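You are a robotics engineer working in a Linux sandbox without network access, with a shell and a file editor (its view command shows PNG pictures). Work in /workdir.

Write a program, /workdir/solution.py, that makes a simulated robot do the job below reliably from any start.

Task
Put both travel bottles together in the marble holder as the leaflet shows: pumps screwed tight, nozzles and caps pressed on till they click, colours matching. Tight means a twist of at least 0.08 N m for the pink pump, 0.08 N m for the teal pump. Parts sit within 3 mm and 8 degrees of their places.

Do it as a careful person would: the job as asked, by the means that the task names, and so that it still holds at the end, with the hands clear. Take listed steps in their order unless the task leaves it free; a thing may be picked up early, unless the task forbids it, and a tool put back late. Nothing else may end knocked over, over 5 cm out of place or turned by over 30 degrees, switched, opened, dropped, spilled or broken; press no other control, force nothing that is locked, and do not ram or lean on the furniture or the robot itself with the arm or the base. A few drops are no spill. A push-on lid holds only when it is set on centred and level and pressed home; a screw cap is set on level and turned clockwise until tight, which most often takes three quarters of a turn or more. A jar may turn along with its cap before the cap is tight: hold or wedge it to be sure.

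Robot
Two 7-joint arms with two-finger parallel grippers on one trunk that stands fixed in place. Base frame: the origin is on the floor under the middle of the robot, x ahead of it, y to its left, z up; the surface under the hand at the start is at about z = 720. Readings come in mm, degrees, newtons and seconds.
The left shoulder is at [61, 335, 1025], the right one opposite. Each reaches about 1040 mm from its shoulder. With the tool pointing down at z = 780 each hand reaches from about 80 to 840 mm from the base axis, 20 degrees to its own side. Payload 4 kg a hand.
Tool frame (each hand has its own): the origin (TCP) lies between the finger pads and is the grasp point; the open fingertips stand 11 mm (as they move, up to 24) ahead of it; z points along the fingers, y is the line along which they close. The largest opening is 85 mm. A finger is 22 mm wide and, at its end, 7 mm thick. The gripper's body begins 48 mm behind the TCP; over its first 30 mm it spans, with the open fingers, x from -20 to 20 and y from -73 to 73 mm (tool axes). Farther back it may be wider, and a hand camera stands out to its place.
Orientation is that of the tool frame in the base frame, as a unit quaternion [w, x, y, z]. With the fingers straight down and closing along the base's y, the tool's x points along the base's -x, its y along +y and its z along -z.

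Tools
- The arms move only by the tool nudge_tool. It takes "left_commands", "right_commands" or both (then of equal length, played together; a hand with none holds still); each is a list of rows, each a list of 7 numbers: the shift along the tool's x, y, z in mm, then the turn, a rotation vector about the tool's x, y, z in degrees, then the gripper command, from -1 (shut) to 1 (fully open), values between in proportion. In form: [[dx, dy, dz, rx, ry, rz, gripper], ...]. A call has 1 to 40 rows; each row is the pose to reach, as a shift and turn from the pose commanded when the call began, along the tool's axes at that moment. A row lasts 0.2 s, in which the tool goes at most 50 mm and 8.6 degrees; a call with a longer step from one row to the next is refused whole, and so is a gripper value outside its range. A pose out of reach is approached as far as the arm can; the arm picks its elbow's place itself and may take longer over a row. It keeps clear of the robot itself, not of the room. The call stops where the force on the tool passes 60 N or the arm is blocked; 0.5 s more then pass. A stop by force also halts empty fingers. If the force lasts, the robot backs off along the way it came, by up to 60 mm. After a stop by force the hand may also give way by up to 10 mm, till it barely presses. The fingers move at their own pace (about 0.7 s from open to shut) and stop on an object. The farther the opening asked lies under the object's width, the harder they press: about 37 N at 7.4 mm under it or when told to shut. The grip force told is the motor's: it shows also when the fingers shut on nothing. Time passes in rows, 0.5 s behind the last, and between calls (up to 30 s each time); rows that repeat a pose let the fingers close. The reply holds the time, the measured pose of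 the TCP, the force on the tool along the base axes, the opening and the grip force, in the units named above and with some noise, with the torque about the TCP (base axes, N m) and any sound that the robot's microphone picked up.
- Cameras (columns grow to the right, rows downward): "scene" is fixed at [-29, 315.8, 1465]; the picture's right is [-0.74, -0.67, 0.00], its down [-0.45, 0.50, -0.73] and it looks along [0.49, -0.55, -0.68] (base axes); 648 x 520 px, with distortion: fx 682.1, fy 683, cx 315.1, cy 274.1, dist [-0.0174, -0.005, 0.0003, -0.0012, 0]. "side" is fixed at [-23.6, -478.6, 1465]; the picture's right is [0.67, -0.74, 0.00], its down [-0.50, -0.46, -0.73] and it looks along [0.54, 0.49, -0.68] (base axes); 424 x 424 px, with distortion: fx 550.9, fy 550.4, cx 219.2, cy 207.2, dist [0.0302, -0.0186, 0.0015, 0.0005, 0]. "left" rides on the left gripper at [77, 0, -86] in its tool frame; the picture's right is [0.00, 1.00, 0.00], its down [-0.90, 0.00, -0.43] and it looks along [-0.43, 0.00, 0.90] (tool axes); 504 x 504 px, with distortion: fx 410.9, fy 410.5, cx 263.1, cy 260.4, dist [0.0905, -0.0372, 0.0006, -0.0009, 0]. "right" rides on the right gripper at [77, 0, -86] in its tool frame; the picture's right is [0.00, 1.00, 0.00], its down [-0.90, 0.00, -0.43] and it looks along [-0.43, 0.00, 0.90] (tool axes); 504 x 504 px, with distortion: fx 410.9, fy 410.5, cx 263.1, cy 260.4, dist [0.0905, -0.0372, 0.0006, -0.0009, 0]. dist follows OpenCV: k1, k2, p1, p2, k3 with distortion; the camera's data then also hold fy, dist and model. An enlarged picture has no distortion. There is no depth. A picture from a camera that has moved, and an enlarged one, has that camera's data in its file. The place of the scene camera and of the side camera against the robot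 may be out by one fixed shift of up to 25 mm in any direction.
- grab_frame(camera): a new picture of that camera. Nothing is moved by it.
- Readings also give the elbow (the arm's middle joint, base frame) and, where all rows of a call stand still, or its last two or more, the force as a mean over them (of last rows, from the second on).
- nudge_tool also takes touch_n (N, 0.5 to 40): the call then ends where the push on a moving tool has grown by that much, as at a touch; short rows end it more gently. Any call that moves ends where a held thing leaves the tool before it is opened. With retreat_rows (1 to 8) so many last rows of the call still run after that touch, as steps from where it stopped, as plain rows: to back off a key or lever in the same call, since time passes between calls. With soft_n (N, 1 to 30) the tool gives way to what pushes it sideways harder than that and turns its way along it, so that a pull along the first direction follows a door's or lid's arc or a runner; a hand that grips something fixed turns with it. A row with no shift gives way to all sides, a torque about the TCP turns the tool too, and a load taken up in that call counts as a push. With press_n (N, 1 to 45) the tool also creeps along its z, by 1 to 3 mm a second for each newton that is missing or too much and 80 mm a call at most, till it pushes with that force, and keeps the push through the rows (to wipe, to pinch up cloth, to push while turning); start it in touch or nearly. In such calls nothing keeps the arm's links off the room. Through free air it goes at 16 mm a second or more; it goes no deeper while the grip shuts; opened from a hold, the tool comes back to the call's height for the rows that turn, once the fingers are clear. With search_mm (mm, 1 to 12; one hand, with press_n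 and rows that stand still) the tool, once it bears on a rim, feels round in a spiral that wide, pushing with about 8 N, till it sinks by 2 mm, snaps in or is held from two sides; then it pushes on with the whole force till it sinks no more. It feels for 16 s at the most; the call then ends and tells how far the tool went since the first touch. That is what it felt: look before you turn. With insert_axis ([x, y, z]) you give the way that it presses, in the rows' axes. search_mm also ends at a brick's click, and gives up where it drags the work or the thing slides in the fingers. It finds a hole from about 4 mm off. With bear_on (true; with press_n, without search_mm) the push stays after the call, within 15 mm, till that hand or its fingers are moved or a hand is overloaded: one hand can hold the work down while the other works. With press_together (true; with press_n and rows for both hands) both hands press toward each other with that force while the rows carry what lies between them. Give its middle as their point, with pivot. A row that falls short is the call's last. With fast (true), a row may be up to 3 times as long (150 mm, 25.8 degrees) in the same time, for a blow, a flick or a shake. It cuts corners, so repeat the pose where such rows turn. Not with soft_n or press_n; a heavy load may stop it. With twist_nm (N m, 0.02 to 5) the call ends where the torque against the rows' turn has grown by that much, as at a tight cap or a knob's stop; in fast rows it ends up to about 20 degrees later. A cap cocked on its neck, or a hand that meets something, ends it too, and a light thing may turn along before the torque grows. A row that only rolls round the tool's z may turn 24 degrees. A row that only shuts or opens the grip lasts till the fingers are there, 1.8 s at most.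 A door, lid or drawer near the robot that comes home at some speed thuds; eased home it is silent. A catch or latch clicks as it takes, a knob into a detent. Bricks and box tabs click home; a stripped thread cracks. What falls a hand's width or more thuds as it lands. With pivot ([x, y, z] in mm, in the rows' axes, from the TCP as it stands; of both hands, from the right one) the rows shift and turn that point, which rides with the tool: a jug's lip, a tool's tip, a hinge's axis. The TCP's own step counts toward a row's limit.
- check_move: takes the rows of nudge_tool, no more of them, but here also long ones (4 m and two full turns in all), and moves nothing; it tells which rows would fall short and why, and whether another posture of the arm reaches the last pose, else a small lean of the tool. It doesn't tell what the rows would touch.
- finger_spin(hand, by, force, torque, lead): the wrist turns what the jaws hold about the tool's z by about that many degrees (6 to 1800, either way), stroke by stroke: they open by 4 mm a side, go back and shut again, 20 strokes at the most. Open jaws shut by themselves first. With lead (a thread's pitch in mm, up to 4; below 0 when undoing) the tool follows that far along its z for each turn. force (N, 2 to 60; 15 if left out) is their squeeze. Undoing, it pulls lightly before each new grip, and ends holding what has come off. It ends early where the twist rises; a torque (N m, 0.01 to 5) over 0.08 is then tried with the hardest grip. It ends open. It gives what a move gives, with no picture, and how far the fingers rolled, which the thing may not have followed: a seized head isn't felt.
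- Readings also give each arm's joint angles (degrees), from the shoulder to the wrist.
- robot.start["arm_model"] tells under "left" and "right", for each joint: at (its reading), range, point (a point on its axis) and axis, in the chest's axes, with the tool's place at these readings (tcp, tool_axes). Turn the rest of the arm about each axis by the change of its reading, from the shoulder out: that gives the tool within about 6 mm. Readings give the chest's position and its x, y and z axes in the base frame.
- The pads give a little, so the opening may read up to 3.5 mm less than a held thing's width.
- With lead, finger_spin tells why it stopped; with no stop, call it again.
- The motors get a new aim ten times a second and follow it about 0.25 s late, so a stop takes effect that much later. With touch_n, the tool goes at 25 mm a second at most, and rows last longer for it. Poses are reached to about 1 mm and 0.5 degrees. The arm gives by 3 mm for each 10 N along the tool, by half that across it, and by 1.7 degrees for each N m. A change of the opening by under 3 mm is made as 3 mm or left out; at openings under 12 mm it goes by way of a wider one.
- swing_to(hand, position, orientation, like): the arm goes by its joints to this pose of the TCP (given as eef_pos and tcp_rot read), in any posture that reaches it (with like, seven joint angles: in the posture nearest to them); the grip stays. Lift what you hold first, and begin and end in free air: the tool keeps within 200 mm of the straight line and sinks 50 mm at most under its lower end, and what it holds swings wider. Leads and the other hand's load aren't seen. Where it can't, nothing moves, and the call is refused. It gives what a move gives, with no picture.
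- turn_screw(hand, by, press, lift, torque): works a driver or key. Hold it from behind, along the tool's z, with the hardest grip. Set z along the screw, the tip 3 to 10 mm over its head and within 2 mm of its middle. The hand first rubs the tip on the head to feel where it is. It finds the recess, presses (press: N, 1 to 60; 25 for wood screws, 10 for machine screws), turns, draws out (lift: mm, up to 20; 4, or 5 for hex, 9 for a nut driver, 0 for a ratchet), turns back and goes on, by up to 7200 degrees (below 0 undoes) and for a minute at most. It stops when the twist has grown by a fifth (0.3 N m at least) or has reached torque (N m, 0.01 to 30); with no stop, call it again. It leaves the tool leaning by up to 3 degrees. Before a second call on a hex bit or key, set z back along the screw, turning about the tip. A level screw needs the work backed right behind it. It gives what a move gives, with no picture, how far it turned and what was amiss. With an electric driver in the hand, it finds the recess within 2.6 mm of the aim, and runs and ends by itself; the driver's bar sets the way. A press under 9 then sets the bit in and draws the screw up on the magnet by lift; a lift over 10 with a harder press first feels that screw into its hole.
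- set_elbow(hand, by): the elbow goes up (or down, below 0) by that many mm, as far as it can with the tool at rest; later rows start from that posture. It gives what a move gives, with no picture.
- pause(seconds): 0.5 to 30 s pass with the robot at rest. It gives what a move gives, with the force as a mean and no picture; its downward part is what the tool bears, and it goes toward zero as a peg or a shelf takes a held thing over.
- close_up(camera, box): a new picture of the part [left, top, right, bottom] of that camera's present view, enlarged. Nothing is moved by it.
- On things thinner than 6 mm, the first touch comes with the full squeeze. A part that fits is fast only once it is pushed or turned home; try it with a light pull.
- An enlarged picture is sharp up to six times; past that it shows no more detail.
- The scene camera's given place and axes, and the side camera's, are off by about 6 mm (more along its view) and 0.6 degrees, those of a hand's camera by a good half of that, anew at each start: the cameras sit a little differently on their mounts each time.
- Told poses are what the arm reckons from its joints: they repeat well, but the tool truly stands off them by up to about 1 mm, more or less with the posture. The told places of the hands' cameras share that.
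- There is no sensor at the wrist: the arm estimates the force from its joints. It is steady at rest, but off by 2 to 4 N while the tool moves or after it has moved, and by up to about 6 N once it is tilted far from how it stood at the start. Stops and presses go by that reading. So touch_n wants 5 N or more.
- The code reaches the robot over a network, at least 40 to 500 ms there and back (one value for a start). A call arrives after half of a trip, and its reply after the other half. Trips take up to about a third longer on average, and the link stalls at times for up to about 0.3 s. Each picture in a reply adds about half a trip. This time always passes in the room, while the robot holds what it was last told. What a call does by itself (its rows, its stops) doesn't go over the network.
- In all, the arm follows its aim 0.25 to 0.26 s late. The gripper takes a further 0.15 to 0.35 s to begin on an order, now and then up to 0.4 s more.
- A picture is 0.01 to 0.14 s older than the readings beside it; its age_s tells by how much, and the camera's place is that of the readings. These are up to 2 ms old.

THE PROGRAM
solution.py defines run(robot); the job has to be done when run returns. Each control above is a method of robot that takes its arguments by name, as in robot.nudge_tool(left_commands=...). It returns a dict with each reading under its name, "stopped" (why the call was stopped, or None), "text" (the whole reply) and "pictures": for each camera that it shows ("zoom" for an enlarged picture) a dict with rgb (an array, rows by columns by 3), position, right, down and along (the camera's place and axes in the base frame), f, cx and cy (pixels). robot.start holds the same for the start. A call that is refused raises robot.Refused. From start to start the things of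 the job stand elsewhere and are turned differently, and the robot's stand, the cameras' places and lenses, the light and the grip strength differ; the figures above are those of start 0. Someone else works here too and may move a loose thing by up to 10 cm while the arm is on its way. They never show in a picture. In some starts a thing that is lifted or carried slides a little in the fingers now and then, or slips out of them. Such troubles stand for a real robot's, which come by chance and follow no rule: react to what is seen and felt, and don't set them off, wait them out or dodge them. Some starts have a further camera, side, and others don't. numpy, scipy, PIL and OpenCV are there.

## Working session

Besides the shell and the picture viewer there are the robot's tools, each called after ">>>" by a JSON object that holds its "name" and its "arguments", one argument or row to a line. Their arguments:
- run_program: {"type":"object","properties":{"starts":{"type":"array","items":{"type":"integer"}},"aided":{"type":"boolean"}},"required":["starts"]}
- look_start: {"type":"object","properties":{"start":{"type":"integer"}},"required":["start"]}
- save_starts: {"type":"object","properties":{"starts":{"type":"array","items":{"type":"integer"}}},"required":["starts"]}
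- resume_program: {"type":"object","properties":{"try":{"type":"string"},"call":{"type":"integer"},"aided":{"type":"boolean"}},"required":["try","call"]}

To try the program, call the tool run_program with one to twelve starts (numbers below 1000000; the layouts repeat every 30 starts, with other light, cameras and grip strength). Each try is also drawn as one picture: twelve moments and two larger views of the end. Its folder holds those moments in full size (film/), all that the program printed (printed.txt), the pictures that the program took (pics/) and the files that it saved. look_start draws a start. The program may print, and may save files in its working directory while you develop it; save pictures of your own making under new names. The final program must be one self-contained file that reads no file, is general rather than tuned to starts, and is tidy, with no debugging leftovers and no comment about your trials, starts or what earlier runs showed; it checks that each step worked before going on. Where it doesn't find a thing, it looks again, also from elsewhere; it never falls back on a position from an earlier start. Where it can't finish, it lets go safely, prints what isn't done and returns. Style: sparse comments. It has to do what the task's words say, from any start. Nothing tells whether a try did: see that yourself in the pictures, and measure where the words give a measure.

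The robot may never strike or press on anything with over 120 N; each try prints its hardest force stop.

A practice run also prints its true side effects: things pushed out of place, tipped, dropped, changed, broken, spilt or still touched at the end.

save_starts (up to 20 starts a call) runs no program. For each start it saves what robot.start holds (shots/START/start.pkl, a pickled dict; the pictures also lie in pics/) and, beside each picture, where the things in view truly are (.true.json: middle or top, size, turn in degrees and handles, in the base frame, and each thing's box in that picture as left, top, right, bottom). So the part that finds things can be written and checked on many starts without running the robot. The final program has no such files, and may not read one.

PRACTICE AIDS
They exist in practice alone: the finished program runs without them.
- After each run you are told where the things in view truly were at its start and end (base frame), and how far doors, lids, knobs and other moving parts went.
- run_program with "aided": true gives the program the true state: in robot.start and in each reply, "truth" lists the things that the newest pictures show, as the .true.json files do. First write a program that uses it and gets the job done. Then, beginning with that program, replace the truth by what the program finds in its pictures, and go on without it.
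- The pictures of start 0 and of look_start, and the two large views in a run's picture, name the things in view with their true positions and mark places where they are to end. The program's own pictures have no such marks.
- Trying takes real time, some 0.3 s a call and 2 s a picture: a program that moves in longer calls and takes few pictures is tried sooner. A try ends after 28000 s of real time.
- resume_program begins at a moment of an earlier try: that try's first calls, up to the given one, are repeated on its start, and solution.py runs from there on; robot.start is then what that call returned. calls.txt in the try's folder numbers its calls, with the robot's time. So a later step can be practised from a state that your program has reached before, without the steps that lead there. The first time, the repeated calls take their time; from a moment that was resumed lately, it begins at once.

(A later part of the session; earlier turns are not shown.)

View /tmp/m118.png

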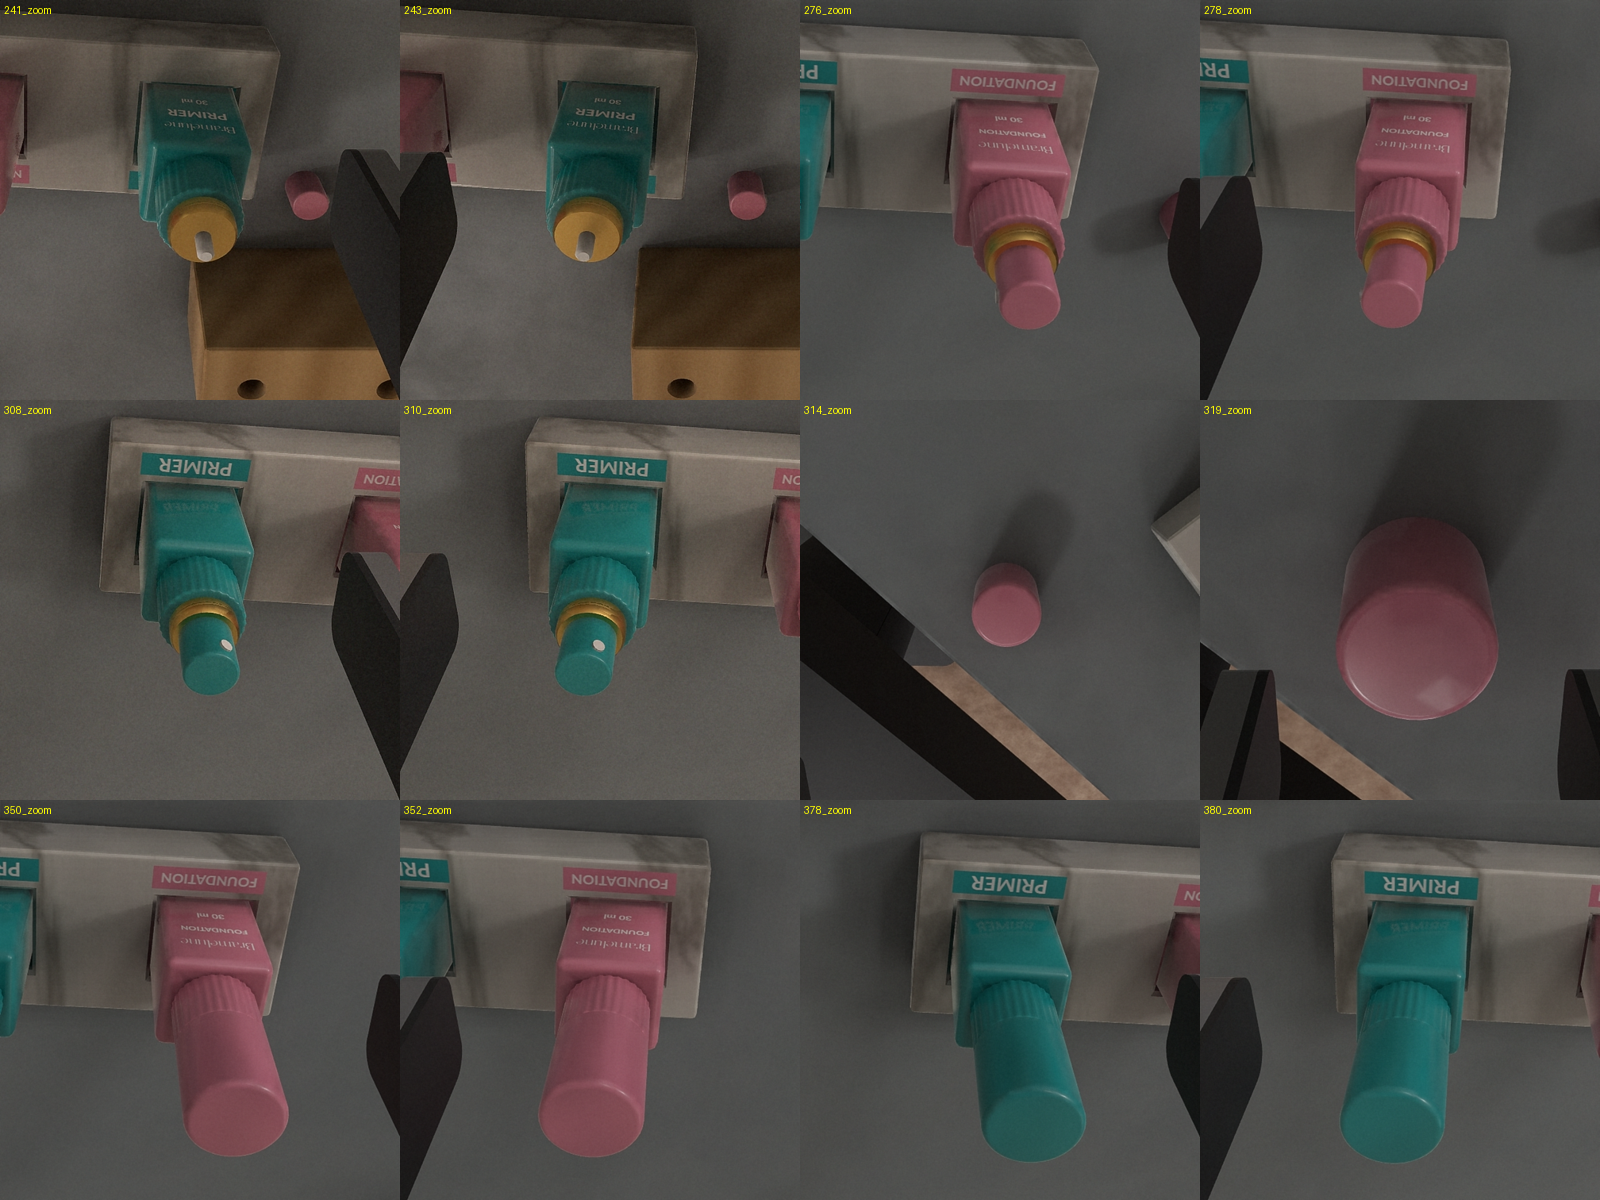

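>>> {"name": "run_program", "arguments": {
  "starts": [120,121,122,123,124,125,126,127,128,129,130,131]
}}

```text
start 120: the program ran to its end; ended at 858 s after 361 calls; force stops 0; side effects: none; picture: runs/039_start120/film.png
truly, at the start (base frame, mm): marble bottle holder middle [591.0, 23.0, 734.0], turned 60.0 degrees; pink travel bottle middle [349.0, -102.0, 755.0], turned -146.0 degrees; teal travel bottle middle [461.0, 10.0, 755.0], turned 121.0 degrees; pink pump middle [502.0, -214.0, 734.0], turned -45.0 degrees; pink nozzle middle [315.0, -163.0, 727.0], turned -123.0 degrees; pink bottle cap middle [492.0, 148.0, 733.0], turned -13.0 degrees; teal pump middle [537.0, -156.0, 734.0], turned -19.0 degrees; teal nozzle middle [384.0, -33.0, 727.0], turned -107.0 degrees; teal bottle cap middle [384.0, -200.0, 733.0], turned -80.0 degrees; pump rest middle [473.0, -152.0, 749.0], turned -110.0 degrees; opal globe middle [506.0, -347.0, 741.0], turned -180.0 degrees; opal globe middle [433.0, -347.0, 741.0], turned -180.0 degrees; opal globe middle [579.0, -347.0, 741.0], turned -180.0 degrees; led module middle [348.0, -400.0, 735.0], turned -180.0 degrees; led module middle [348.0, -447.0, 735.0], turned -180.0 degrees; leaflet middle [776.0, -62.0, 853.0], turned -89.0 degrees
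truly, at the end (base frame, mm): marble bottle holder middle [591.0, 23.0, 734.0], turned 59.0 degrees; pink travel bottle middle [571.0, -11.0, 762.0], turned -121.0 degrees; teal travel bottle middle [611.0, 57.0, 763.0], turned 149.0 degrees; pink pump middle [571.0, -11.0, 777.0], turned -46.0 degrees; pink nozzle middle [571.0, -11.0, 816.0], turned -119.0 degrees; pink bottle cap middle [571.0, -11.0, 816.0], turned -12.0 degrees; teal pump middle [611.0, 57.0, 777.0], turned -91.0 degrees; teal nozzle middle [611.0, 57.0, 816.0], turned 149.0 degrees; teal bottle cap middle [611.0, 57.0, 816.0], turned -76.0 degrees; led module middle [348.0, -541.0, 735.0], turned -180.0 degrees; led module middle [348.0, -588.0, 735.0], turned -180.0 degrees; led module middle [348.0, -494.0, 735.0], turned -180.0 degrees; led module middle [348.0, -447.0, 735.0], turned -180.0 degrees; led module middle [348.0, -400.0, 735.0], turned -180.0 degrees; vanity mirror middle [508.0, -515.0, 738.0], turned -90.0 degrees; opal globe middle [433.0, -347.0, 741.0], turned -180.0 degrees
Both bottles are put together.

start 121: the program ran to its end; ended at 960 s after 392 calls; force stops 0; side effects: none; picture: runs/039_start121/film.png
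truly, at the start (base frame, mm): marble bottle holder middle [602.0, 163.0, 734.0], turned -82.0 degrees; pink travel bottle middle [400.0, 103.0, 755.0], turned -130.0 degrees; teal travel bottle middle [687.0, 278.0, 755.0], turned 37.0 degrees; pink pump middle [471.0, 44.0, 734.0], turned -177.0 degrees; pink nozzle middle [453.0, -147.0, 727.0], turned -30.0 degrees; pink bottle cap middle [704.0, 105.0, 733.0], turned -134.0 degrees; teal pump middle [458.0, 98.0, 733.0], turned 67.0 degrees; teal nozzle middle [451.0, 217.0, 727.0], turned 154.0 degrees; teal bottle cap middle [684.0, 168.0, 733.0], turned 29.0 degrees; opal globe middle [533.0, -197.0, 741.0], turned 180.0 degrees; led module middle [448.0, -250.0, 735.0], turned 180.0 degrees; pump rest middle [618.0, -40.0, 749.0], turned -90.0 degrees; opal globe middle [606.0, -197.0, 741.0], turned 180.0 degrees; led module middle [448.0, -297.0, 735.0], turned 180.0 degrees; led module middle [448.0, -344.0, 735.0], turned 180.0 degrees; opal globe middle [679.0, -197.0, 741.0], turned 180.0 degrees
truly, at the end (base frame, mm): marble bottle holder middle [610.0, 163.0, 734.0], turned -89.0 degrees; pink travel bottle middle [610.0, 203.0, 762.0], turned -90.0 degrees; teal travel bottle middle [610.0, 123.0, 762.0], turned 0.0 degrees; pink pump middle [610.0, 203.0, 777.0], turned -105.0 degrees; pink nozzle middle [610.0, 203.0, 816.0], turned -26.0 degrees; pink bottle cap middle [610.0, 203.0, 816.0], turned -127.0 degrees; teal pump middle [610.0, 123.0, 777.0], turned 21.0 degrees; teal nozzle middle [610.0, 123.0, 816.0], turned 152.0 degrees; teal bottle cap middle [610.0, 123.0, 816.0], turned 27.0 degrees; led module middle [448.0, -438.0, 735.0], turned 180.0 degrees; led module middle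 [448.0, -391.0, 735.0], turned 180.0 degrees; led module middle [448.0, -344.0, 735.0], turned 180.0 degrees
Both bottles are put together.

start 122: the program ran to its end; ended at 755 s after 326 calls; force stops 0; side effects: none; picture: runs/039_start122/film.png
truly, at the start (base frame, mm): marble bottle holder middle [365.0, -254.0, 734.0], turned 35.0 degrees; pink travel bottle middle [327.0, 19.0, 755.0], turned 59.0 degrees; teal travel bottle middle [537.0, -133.0, 755.0], turned 110.0 degrees; pink pump middle [608.0, 81.0, 734.0], turned 128.0 degrees; pink nozzle middle [626.0, -128.0, 727.0], turned -60.0 degrees; pink bottle cap middle [408.0, 3.0, 733.0], turned 116.0 degrees; teal pump middle [483.0, 32.0, 734.0], turned 169.0 degrees; teal nozzle middle [500.0, -187.0, 727.0], turned -171.0 degrees; teal bottle cap middle [611.0, -60.0, 733.0], turned 107.0 degrees; opal globe middle [506.0, -397.0, 741.0], turned 180.0 degrees; opal globe middle [433.0, -397.0, 741.0], turned 180.0 degrees; pump rest middle [518.0, -240.0, 749.0], turned -90.0 degrees; opal globe middle [579.0, -397.0, 741.0], turned 180.0 degrees; led module middle [348.0, -450.0, 735.0], turned 180.0 degrees; led module middle [348.0, -497.0, 735.0], turned 180.0 degrees; vanity mirror middle [508.0, -565.0, 738.0], turned -90.0 degrees
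truly, at the end (base frame, mm): marble bottle holder middle [365.0, -253.0, 734.0], turned 35.0 degrees; pink travel bottle middle [332.0, -276.0, 763.0], turned 33.0 degrees; teal travel bottle middle [398.0, -231.0, 762.0], turned 125.0 degrees; pink pump middle [332.0, -276.0, 777.0], turned 94.0 degrees; pink nozzle middle [332.0, -276.0, 816.0], turned -64.0 degrees; pink bottle cap middle [332.0, -276.0, 816.0], turned 118.0 degrees; teal pump middle [398.0, -231.0, 777.0], turned -55.0 degrees; teal nozzle middle [398.0, -231.0, 816.0], turned -163.0 degrees; teal bottle cap middle [398.0, -231.0, 816.0], turned 110.0 degrees; led module middle [348.0, -544.0, 735.0], turned 180.0 degrees; led module middle [348.0, -591.0, 735.0], turned 180.0 degrees; led module middle [348.0, -497.0, 735.0], turned 180.0 degrees; led module middle [348.0, -638.0, 735.0], turned 180.0 degrees; led module middle [348.0, -450.0, 735.0], turned 180.0 degrees; opal globe middle [433.0, -397.0, 741.0], turned 180.0 degrees; vanity mirror middle [508.0, -565.0, 738.0], turned -90.0 degrees
Both bottles are put together.

start 123: the program ran to its end; ended at 866 s after 328 calls; force stops 0; side effects: none; picture: runs/039_start123/film.png
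truly, at the start (base frame, mm): marble bottle holder middle [493.0, 129.0, 734.0], turned 178.0 degrees; pink travel bottle middle [419.0, 25.0, 755.0], turned -21.0 degrees; teal travel bottle middle [606.0, -78.0, 755.0], turned -27.0 degrees; pink pump middle [371.0, 70.0, 734.0], turned -63.0 degrees; pink nozzle middle [527.0, -193.0, 727.0], turned -68.0 degrees; pink bottle cap middle [400.0, 222.0, 733.0], turned -135.0 degrees; teal pump middle [329.0, -115.0, 734.0], turned -119.0 degrees; teal nozzle middle [580.0, -20.0, 727.0], turned 69.0 degrees; teal bottle cap middle [342.0, 173.0, 733.0], turned 101.0 degrees; opal globe middle [506.0, -247.0, 741.0], turned -180.0 degrees; pump rest middle [518.0, -90.0, 749.0], turned -90.0 degrees; opal globe middle [579.0, -247.0, 741.0], turned -180.0 degrees; opal globe middle [433.0, -247.0, 741.0], turned -180.0 degrees; led module middle [348.0, -300.0, 735.0], turned -180.0 degrees; led module middle [348.0, -347.0, 735.0], turned -180.0 degrees; vanity mirror middle [508.0, -415.0, 738.0], turned -90.0 degrees
truly, at the end (base frame, mm): marble bottle holder middle [493.0, 129.0, 734.0], turned 178.0 degrees; pink travel bottle middle [534.0, 128.0, 762.0], turned -2.0 degrees; teal travel bottle middle [454.0, 131.0, 763.0], turned -3.0 degrees; pink pump middle [534.0, 128.0, 777.0], turned -16.0 degrees; pink nozzle middle [534.0, 128.0, 816.0], turned -72.0 degrees; pink bottle cap middle [534.0, 128.0, 816.0], turned -138.0 degrees; teal pump middle [454.0, 131.0, 777.0], turned -94.0 degrees; teal nozzle middle [454.0, 131.0, 816.0], turned 69.0 degrees; teal bottle cap middle [454.0, 131.0, 816.0], turned 107.0 degrees; led module middle [348.0, -488.0, 735.0], turned -180.0 degrees; led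 module middle [348.0, -441.0, 735.0], turned -180.0 degrees; led module middle [348.0, -394.0, 735.0], turned -180.0 degrees; led module middle [348.0, -347.0, 735.0], turned -180.0 degrees; vanity mirror middle [508.0, -415.0, 738.0], turned -90.0 degrees; led module middle [348.0, -300.0, 735.0], turned -180.0 degrees
Both bottles are put together.

start 124: the program ran to its end; ended at 1003 s after 353 calls; force stops 0; side effects: none; picture: runs/039_start124/film.png
truly, at the start (base frame, mm): marble bottle holder middle [268.0, 12.0, 734.0], turned 87.0 degrees; pink travel bottle middle [449.0, -42.0, 755.0], turned -86.0 degrees; teal travel bottle middle [520.0, -264.0, 755.0], turned 20.0 degrees; pink pump middle [401.0, -147.0, 734.0], turned -86.0 degrees; pink nozzle middle [294.0, -152.0, 727.0], turned 134.0 degrees; pink bottle cap middle [420.0, 83.0, 733.0], turned 134.0 degrees; teal pump middle [342.0, -42.0, 734.0], turned 80.0 degrees; teal nozzle middle [461.0, -255.0, 727.0], turned 39.0 degrees; teal bottle cap middle [362.0, 98.0, 733.0], turned -46.0 degrees; opal globe middle [456.0, -347.0, 741.0], turned 180.0 degrees; opal globe middle [529.0, -347.0, 741.0], turned 180.0 degrees; opal globe middle [383.0, -347.0, 741.0], turned 180.0 degrees; pump rest middle [460.0, -121.0, 749.0], turned -65.0 degrees; led module middle [298.0, -400.0, 735.0], turned 180.0 degrees; leaflet middle [759.0, -67.0, 853.0], turned -94.0 degrees; led module middle [298.0, -447.0, 735.0], turned 180.0 degrees
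truly, at the end (base frame, mm): marble bottle holder middle [265.0, 13.0, 734.0], turned 84.0 degrees; pink travel bottle middle [261.0, -27.0, 763.0], turned -96.0 degrees; teal travel bottle middle [269.0, 53.0, 763.0], turned 82.0 degrees; pink pump middle [261.0, -27.0, 777.0], turned 137.0 degrees; pink nozzle middle [261.0, -27.0, 816.0], turned 125.0 degrees; pink bottle cap middle [261.0, -27.0, 816.0], turned 141.0 degrees; teal pump middle [269.0, 53.0, 777.0], turned 140.0 degrees; teal nozzle middle [269.0, 53.0, 816.0], turned 25.0 degrees; teal bottle cap middle [269.0, 53.0, 816.0], turned -50.0 degrees; led module middle [298.0, -541.0, 735.0], turned 180.0 degrees; led module middle [298.0, -588.0, 735.0], turned 180.0 degrees; led module middle [298.0, -494.0, 735.0], turned 180.0 degrees; led module middle [298.0, -447.0, 735.0], turned 180.0 degrees; led module middle [298.0, -400.0, 735.0], turned 180.0 degrees; vanity mirror middle [458.0, -515.0, 738.0], turned -90.0 degrees; opal globe middle [383.0, -347.0, 741.0], turned 180.0 degrees
Both bottles are put together.

start 125: the program ran to its end; ended at 888 s after 371 calls; force stops 0; side effects: none; picture: runs/039_start125/film.png
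truly, at the start (base frame, mm): marble bottle holder middle [287.0, -56.0, 734.0], turned 164.0 degrees; pink travel bottle middle [407.0, -146.0, 755.0], turned 60.0 degrees; teal travel bottle middle [504.0, 8.0, 755.0], turned -175.0 degrees; pink pump middle [475.0, 113.0, 734.0], turned 161.0 degrees; pink nozzle middle [611.0, -30.0, 727.0], turned -124.0 degrees; pink bottle cap middle [455.0, -217.0, 733.0], turned 36.0 degrees; teal pump middle [524.0, -156.0, 734.0], turned 12.0 degrees; teal nozzle middle [404.0, 54.0, 727.0], turned -120.0 degrees; teal bottle cap middle [418.0, -24.0, 733.0], turned 52.0 degrees; opal globe middle [456.0, -347.0, 741.0], turned -180.0 degrees; opal globe middle [529.0, -347.0, 741.0], turned -180.0 degrees; opal globe middle [383.0, -347.0, 741.0], turned -180.0 degrees; pump rest middle [521.0, -112.0, 749.0], turned -89.0 degrees; led module middle [298.0, -400.0, 735.0], turned -180.0 degrees; vanity mirror middle [458.0, -515.0, 738.0], turned -90.0 degrees; led module middle [298.0, -447.0, 735.0], turned -180.0 degrees
truly, at the end (base frame, mm): marble bottle holder middle [287.0, -55.0, 734.0], turned 164.0 degrees; pink travel bottle middle [326.0, -67.0, 762.0], turned 73.0 degrees; teal travel bottle middle [249.0, -44.0, 762.0], turned 162.0 degrees; pink pump middle [326.0, -67.0, 777.0], turned 135.0 degrees; pink nozzle middle [326.0, -67.0, 816.0], turned -117.0 degrees; pink bottle cap middle [326.0, -67.0, 816.0], turned 36.0 degrees; teal pump middle [249.0, -44.0, 777.0], turned -111.0 degrees; teal nozzle middle [249.0, -44.0, 817.0], turned -118.0 degrees; teal bottle cap middle [249.0, -44.0, 816.0], turned 52.0 degrees; led module middle [298.0, -541.0, 735.0], turned -180.0 degrees; led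 module middle [298.0, -588.0, 735.0], turned -180.0 degrees; led module middle [298.0, -494.0, 735.0], turned -180.0 degrees; led module middle [298.0, -447.0, 735.0], turned -180.0 degrees; led module middle [298.0, -400.0, 735.0], turned -180.0 degrees; vanity mirror middle [458.0, -515.0, 738.0], turned -90.0 degrees; opal globe middle [383.0, -347.0, 741.0], turned -180.0 degrees
Both bottles are put together.

start 126: the program ran to its end; ended at 995 s after 379 calls; force stops 0; side effects: none; picture: runs/039_start126/film.png
truly, at the start (base frame, mm): marble bottle holder middle [580.0, 25.0, 734.0], turned -61.0 degrees; pink travel bottle middle [434.0, -60.0, 755.0], turned -151.0 degrees; teal travel bottle middle [524.0, -209.0, 755.0], turned -25.0 degrees; pink pump middle [494.0, 134.0, 734.0], turned 4.0 degrees; pink nozzle middle [675.0, 20.0, 727.0], turned -77.0 degrees; pink bottle cap middle [448.0, -209.0, 733.0], turned 117.0 degrees; teal pump middle [722.0, -134.0, 734.0], turned -44.0 degrees; teal nozzle middle [714.0, -215.0, 727.0], turned -31.0 degrees; teal bottle cap middle [584.0, 174.0, 733.0], turned -11.0 degrees; opal globe middle [533.0, -297.0, 741.0], turned 180.0 degrees; opal globe middle [606.0, -297.0, 741.0], turned 180.0 degrees; led module middle [448.0, -350.0, 735.0], turned 180.0 degrees; pump rest middle [618.0, -140.0, 749.0], turned -90.0 degrees; led module middle [448.0, -397.0, 735.0], turned 180.0 degrees; opal globe middle [679.0, -297.0, 741.0], turned 180.0 degrees; led module middle [448.0, -444.0, 735.0], turned 180.0 degrees
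truly, at the end (base frame, mm): marble bottle holder middle [579.0, 26.0, 734.0], turned -62.0 degrees; pink travel bottle middle [562.0, 61.0, 762.0], turned -152.0 degrees; teal travel bottle middle [598.0, -10.0, 762.0], turned -63.0 degrees; pink pump middle [562.0, 61.0, 777.0], turned 112.0 degrees; pink nozzle middle [562.0, 61.0, 816.0], turned -78.0 degrees; pink bottle cap middle [562.0, 61.0, 816.0], turned 113.0 degrees; teal pump middle [598.0, -10.0, 777.0], turned 147.0 degrees; teal nozzle middle [598.0, -10.0, 816.0], turned -37.0 degrees; teal bottle cap middle [598.0, -10.0, 816.0], turned -11.0 degrees; led module middle [448.0, -538.0, 735.0], turned 180.0 degrees; led module middle [448.0, -491.0, 735.0], turned 180.0 degrees; led module middle [448.0, -444.0, 735.0], turned 180.0 degrees; led module middle [448.0, -397.0, 735.0], turned 180.0 degrees; led module middle [448.0, -350.0, 735.0], turned 180.0 degrees
Both bottles are put together.

start 127: the program ran to its end; ended at 846 s after 363 calls; force stops 0; side effects: none; picture: runs/039_start127/film.png
truly, at the start (base frame, mm): marble bottle holder middle [523.0, 62.0, 734.0], turned 142.0 degrees; pink travel bottle middle [387.0, 10.0, 755.0], turned 175.0 degrees; teal travel bottle middle [328.0, -101.0, 755.0], turned 162.0 degrees; pink pump middle [401.0, 106.0, 734.0], turned 65.0 degrees; pink nozzle middle [411.0, 188.0, 727.0], turned 42.0 degrees; pink bottle cap middle [398.0, 236.0, 733.0], turned -135.0 degrees; teal pump middle [481.0, 207.0, 734.0], turned -6.0 degrees; teal nozzle middle [594.0, -166.0, 727.0], turned -35.0 degrees; teal bottle cap middle [588.0, 251.0, 733.0], turned -42.0 degrees; pump rest middle [518.0, -90.0, 749.0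], turned -90.0 degrees; opal globe middle [433.0, -247.0, 741.0], turned -180.0 degrees; opal globe middle [506.0, -247.0, 741.0], turned -180.0 degrees; opal globe middle [579.0, -247.0, 741.0], turned -180.0 degrees; led module middle [348.0, -300.0, 735.0], turned -180.0 degrees; led module middle [348.0, -347.0, 735.0], turned -180.0 degrees; leaflet middle [755.0, 29.0, 853.0], turned -92.0 degrees
truly, at the end (base frame, mm): marble bottle holder middle [523.0, 63.0, 734.0], turned 141.0 degrees; pink travel bottle middle [555.0, 38.0, 762.0], turned -129.0 degrees; teal travel bottle middle [492.0, 88.0, 762.0], turned 141.0 degrees; pink pump middle [555.0, 38.0, 777.0], turned 35.0 degrees; pink nozzle middle [555.0, 38.0, 816.0], turned 49.0 degrees; pink bottle cap middle [555.0, 38.0, 816.0], turned -160.0 degrees; teal pump middle [492.0, 88.0, 777.0], turned 96.0 degrees; teal nozzle middle [492.0, 88.0, 816.0], turned -44.0 degrees; teal bottle cap middle [492.0, 88.0, 816.0], turned -27.0 degrees; led module middle [348.0, -488.0, 735.0], turned -180.0 degrees; led module middle [348.0, -441.0, 735.0], turned -180.0 degrees; led module middle [348.0, -394.0, 735.0], turned -180.0 degrees; led module middle [348.0, -347.0, 735.0], turned -180.0 degrees; vanity mirror middle [508.0, -415.0, 738.0], turned -90.0 degrees; led module middle [348.0, -300.0, 735.0], turned -180.0 degrees
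Both bottles are put together.

start 128: the program ran to its end; ended at 865 s after 337 calls; force stops 0; side effects: none; picture: runs/039_start128/film.png
truly, at the start (base frame, mm): marble bottle holder middle [459.0, -5.0, 734.0], turned 95.0 degrees; pink travel bottle middle [586.0, -125.0, 755.0], turned -98.0 degrees; teal travel bottle middle [486.0, 113.0, 755.0], turned -130.0 degrees; pink pump middle [580.0, -65.0, 734.0], turned -84.0 degrees; pink nozzle middle [361.0, 35.0, 727.0], turned 55.0 degrees; pink bottle cap middle [516.0, -118.0, 733.0], turned 154.0 degrees; teal pump middle [484.0, -285.0, 734.0], turned -168.0 degrees; teal nozzle middle [590.0, -16.0, 727.0], turned -69.0 degrees; teal bottle cap middle [588.0, 91.0, 733.0], turned 63.0 degrees; pump rest middle [518.0, -190.0, 749.0], turned -90.0 degrees; opal globe middle [433.0, -347.0, 741.0], turned 180.0 degrees; opal globe middle [506.0, -347.0, 741.0], turned 180.0 degrees; leaflet middle [746.0, -71.0, 853.0], turned -85.0 degrees; opal globe middle [579.0, -347.0, 741.0], turned 180.0 degrees; led module middle [348.0, -400.0, 735.0], turned 180.0 degrees; led module middle [348.0, -447.0, 735.0], turned 180.0 degrees
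truly, at the end (base frame, mm): marble bottle holder middle [459.0, -5.0, 734.0], turned 95.0 degrees; pink travel bottle middle [462.0, -46.0, 763.0], turned -86.0 degrees; teal travel bottle middle [456.0, 34.0, 762.0], turned -86.0 degrees; pink pump middle [462.0, -46.0, 777.0], turned -56.0 degrees; pink nozzle middle [462.0, -46.0, 816.0], turned 56.0 degrees; pink bottle cap middle [462.0, -46.0, 816.0], turned 155.0 degrees; teal pump middle [456.0, 34.0, 777.0], turned 125.0 degrees; teal nozzle middle [456.0, 34.0, 816.0], turned -70.0 degrees; teal bottle cap middle [456.0, 34.0, 816.0], turned 67.0 degrees; led module middle [348.0, -541.0, 735.0], turned 180.0 degrees; led module middle [348.0, -588.0, 735.0], turned 180.0 degrees; led module middle [348.0, -494.0, 735.0], turned 180.0 degrees; led module middle [348.0, -447.0, 735.0], turned 180.0 degrees; led module middle [348.0, -400.0, 735.0], turned 180.0 degrees; vanity mirror middle [508.0, -515.0, 738.0], turned -90.0 degrees; opal globe middle [433.0, -347.0, 741.0], turned 180.0 degrees
Both bottles are put together.

start 129: the program ran to its end; ended at 833 s after 348 calls; force stops 0; side effects: none; picture: runs/039_start129/film.png
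truly, at the start (base frame, mm): marble bottle holder middle [306.0, 82.0, 734.0], turned -122.0 degrees; pink travel bottle middle [462.0, 1.0, 755.0], turned 24.0 degrees; teal travel bottle middle [606.0, 45.0, 755.0], turned 146.0 degrees; pink pump middle [521.0, 39.0, 734.0], turned 95.0 degrees; pink nozzle middle [404.0, 226.0, 727.0], turned -167.0 degrees; pink bottle cap middle [264.0, 216.0, 733.0], turned -138.0 degrees; teal pump middle [370.0, -159.0, 734.0], turned -55.0 degrees; teal nozzle middle [624.0, -24.0, 727.0], turned -88.0 degrees; teal bottle cap middle [503.0, 113.0, 733.0], turned 68.0 degrees; pump rest middle [468.0, -90.0, 749.0], turned -90.0 degrees; opal globe middle [456.0, -247.0, 741.0], turned 180.0 degrees; opal globe middle [383.0, -247.0, 741.0], turned 180.0 degrees; opal globe middle [529.0, -247.0, 741.0], turned 180.0 degrees; led module middle [298.0, -300.0, 735.0], turned 180.0 degrees; led module middle [298.0, -347.0, 735.0], turned 180.0 degrees; vanity mirror middle [458.0, -415.0, 738.0], turned -90.0 degrees
truly, at the end (base frame, mm): marble bottle holder middle [306.0, 82.0, 734.0], turned -122.0 degrees; pink travel bottle middle [328.0, 117.0, 762.0], turned 58.0 degrees; teal travel bottle middle [286.0, 49.0, 762.0], turned 148.0 degrees; pink pump middle [328.0, 117.0, 777.0], turned -115.0 degrees; pink nozzle middle [328.0, 117.0, 816.0], turned -166.0 degrees; pink bottle cap middle [328.0, 117.0, 816.0], turned -141.0 degrees; teal pump middle [286.0, 49.0, 777.0], turned 122.0 degrees; teal nozzle middle [286.0, 49.0, 816.0], turned -86.0 degrees; teal bottle cap middle [286.0, 49.0, 816.0], turned 62.0 degrees; led module middle [298.0, -488.0, 735.0], turned 180.0 degrees; led module middle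 [298.0, -441.0, 735.0], turned 180.0 degrees; led module middle [298.0, -394.0, 735.0], turned 180.0 degrees; led module middle [298.0, -347.0, 735.0], turned 180.0 degrees; vanity mirror middle [458.0, -415.0, 738.0], turned -90.0 degrees; led module middle [298.0, -300.0, 735.0], turned 180.0 degrees
Both bottles are put together.

start 130: the program ran to its end; ended at 933 s after 390 calls; force stops 0; side effects: none; picture: runs/039_start130/film.png
truly, at the start (base frame, mm): marble bottle holder middle [489.0, -60.0, 734.0], turned -94.0 degrees; pink travel bottle middle [359.0, 23.0, 755.0], turned -136.0 degrees; teal travel bottle middle [323.0, -37.0, 755.0], turned -5.0 degrees; pink pump middle [374.0, -222.0, 734.0], turned 54.0 degrees; pink nozzle middle [301.0, 142.0, 727.0], turned 18.0 degrees; pink bottle cap middle [319.0, 96.0, 733.0], turned 142.0 degrees; teal pump middle [576.0, -46.0, 734.0], turned 56.0 degrees; teal nozzle middle [578.0, -91.0, 727.0], turned -9.0 degrees; teal bottle cap middle [420.0, 78.0, 733.0], turned 120.0 degrees; pump rest middle [518.0, -190.0, 749.0], turned -90.0 degrees; opal globe middle [506.0, -347.0, 741.0], turned 180.0 degrees; opal globe middle [433.0, -347.0, 741.0], turned 180.0 degrees; opal globe middle [579.0, -347.0, 741.0], turned 180.0 degrees; led module middle [348.0, -400.0, 735.0], turned 180.0 degrees; leaflet middle [750.0, -62.0, 853.0], turned -92.0 degrees; led module middle [348.0, -447.0, 735.0], turned 180.0 degrees
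truly, at the end (base frame, mm): marble bottle holder middle [492.0, -60.0, 734.0], turned -97.0 degrees; pink travel bottle middle [497.0, -20.0, 763.0], turned 172.0 degrees; teal travel bottle middle [488.0, -99.0, 762.0], turned -7.0 degrees; pink pump middle [497.0, -20.0, 777.0], turned -112.0 degrees; pink nozzle middle [497.0, -20.0, 816.0], turned 24.0 degrees; pink bottle cap middle [497.0, -20.0, 816.0], turned 136.0 degrees; teal pump middle [488.0, -99.0, 777.0], turned -113.0 degrees; teal nozzle middle [488.0, -99.0, 816.0], turned 2.0 degrees; teal bottle cap middle [488.0, -99.0, 816.0], turned 120.0 degrees; led module middle [348.0, -541.0, 735.0], turned 180.0 degrees; led module middle [348.0, -588.0, 735.0], turned 180.0 degrees; led module middle [348.0, -494.0, 735.0], turned 180.0 degrees; led module middle [348.0, -447.0, 735.0], turned 180.0 degrees; led module middle [348.0, -400.0, 735.0], turned 180.0 degrees; vanity mirror middle [508.0, -515.0, 738.0], turned -90.0 degrees; opal globe middle [433.0, -347.0, 741.0], turned 180.0 degrees
Retrying: the pink bottle slipped out of the fingers
Both bottles are put together.

start 131: the program ran to its end; ended at 901 s after 363 calls; force stops 0; side effects: none; picture: runs/039_start131/film.png
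truly, at the start (base frame, mm): marble bottle holder middle [425.0, 30.0, 734.0], turned 87.0 degrees; pink travel bottle middle [636.0, -156.0, 755.0], turned 107.0 degrees; teal travel bottle middle [308.0, 48.0, 755.0], turned -120.0 degrees; pink pump middle [298.0, -155.0, 734.0], turned -75.0 degrees; pink nozzle middle [529.0, -40.0, 727.0], turned 82.0 degrees; pink bottle cap middle [370.0, 140.0, 733.0], turned -162.0 degrees; teal pump middle [563.0, 3.0, 734.0], turned -122.0 degrees; teal nozzle middle [428.0, -152.0, 727.0], turned 36.0 degrees; teal bottle cap middle [506.0, 129.0, 733.0], turned -76.0 degrees; pump rest middle [518.0, -140.0, 749.0], turned -90.0 degrees; opal globe middle [433.0, -297.0, 741.0], turned 180.0 degrees; opal globe middle [506.0, -297.0, 741.0], turned 180.0 degrees; opal globe middle [579.0, -297.0, 741.0], turned 180.0 degrees; led module middle [348.0, -350.0, 735.0], turned 180.0 degrees; leaflet middle [808.0, -14.0, 853.0], turned -86.0 degrees; led module middle [348.0, -397.0, 735.0], turned 180.0 degrees
truly, at the end (base frame, mm): marble bottle holder middle [425.0, 30.0, 734.0], turned 87.0 degrees; pink travel bottle middle [423.0, -10.0, 762.0], turned 86.0 degrees; teal travel bottle middle [428.0, 70.0, 762.0], turned -93.0 degrees; pink pump middle [423.0, -10.0, 777.0], turned -115.0 degrees; pink nozzle middle [423.0, -10.0, 816.0], turned 84.0 degrees; pink bottle cap middle [423.0, -10.0, 816.0], turned -167.0 degrees; teal pump middle [428.0, 70.0, 777.0], turned -107.0 degrees; teal nozzle middle [428.0, 70.0, 816.0], turned 51.0 degrees; teal bottle cap middle [428.0, 70.0, 816.0], turned -80.0 degrees; led module middle [348.0, -538.0, 735.0], turned 180.0 degrees; led module middle [348.0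, -491.0, 735.0], turned 180.0 degrees; led module middle [348.0, -444.0, 735.0], turned 180.0 degrees; led module middle [348.0, -397.0, 735.0], turned 180.0 degrees; led module middle [348.0, -350.0, 735.0], turned 180.0 degrees; vanity mirror middle [508.0, -465.0, 738.0], turned -90.0 degrees; opal globe middle [433.0, -297.0, 741.0], turned 180.0 degrees
Both bottles are put together.
```

```bash
cd /workdir && python3 - <<'E'
from PIL import Image, ImageDraw
import glob
W=330
im=Image.new('RGB',(W*4,W*3))
for i,s in enumerate(range(120,132)):
    f=sorted(glob.glob(f'runs/039_start{s}/pics/*_zoom.png'))[-1]
    p=Image.open(f).convert('RGB'); p.thumbnail((W,W))
    ImageDraw.Draw(p).text((4,4),str(s),fill=(255,255,0))
    im.paste(p,((i%4)*W,(i//4)*W))
im.save('/tmp/last.png')
fs=sorted(glob.glob('runs/039_start125/pics/*_zoom.png'))[-20:]
W=300
im=Image.new('RGB',(W*5,W*4))
for i,f in enumerate(fs):
    p=Image.open(f).convert('RGB'); p.thumbnail((W,W))
    ImageDraw.Draw(p).text((4,4),f[-12:],fill=(255,255,0))
    im.paste(p,((i%5)*W,(i//5)*W))
im.save('/tmp/s125.png')
E
grep -n -i "click" solution.py; cmp solution.py runs/039_start131/solution.py && echo same; grep -n -E "open\(|truth|pickle|imwrite|\.save" solution.py
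```

```text
829:        """Presses with these forces in turn till a click is heard, steering against the arm's sideways give."""
840:        return "snap" in self.heard or "click" in self.heard
1612:        clicked = hand.push(22, 33, 45, 45)
1614:        return clicked
same
```

View /tmp/last.png

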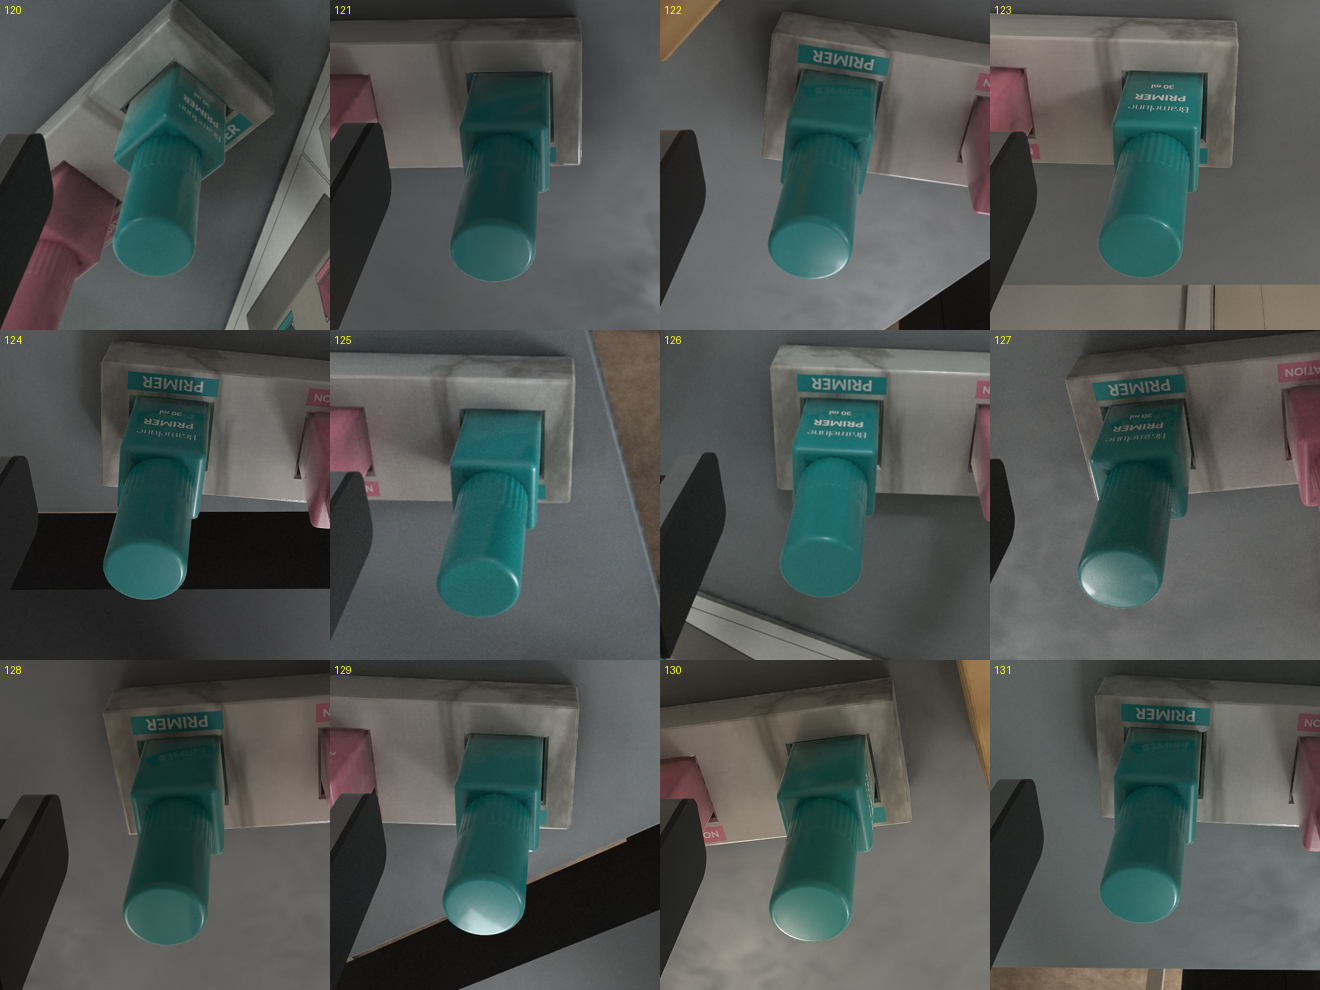

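View /tmp/s125.png

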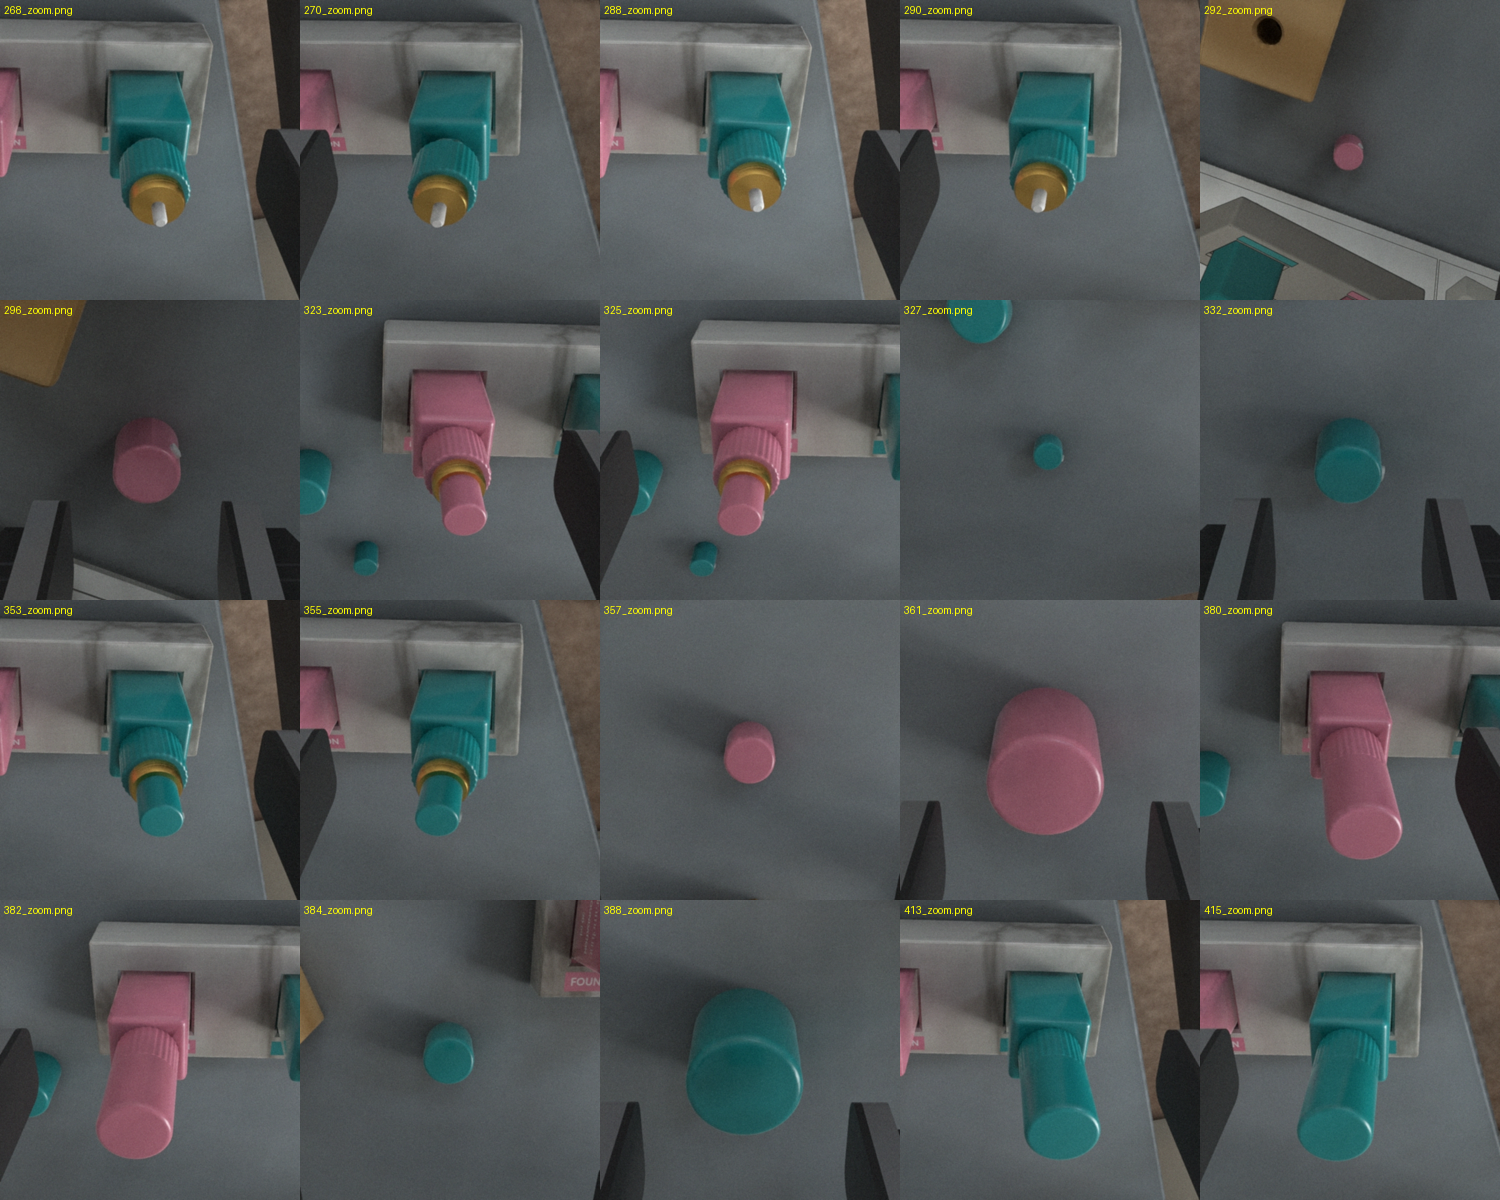

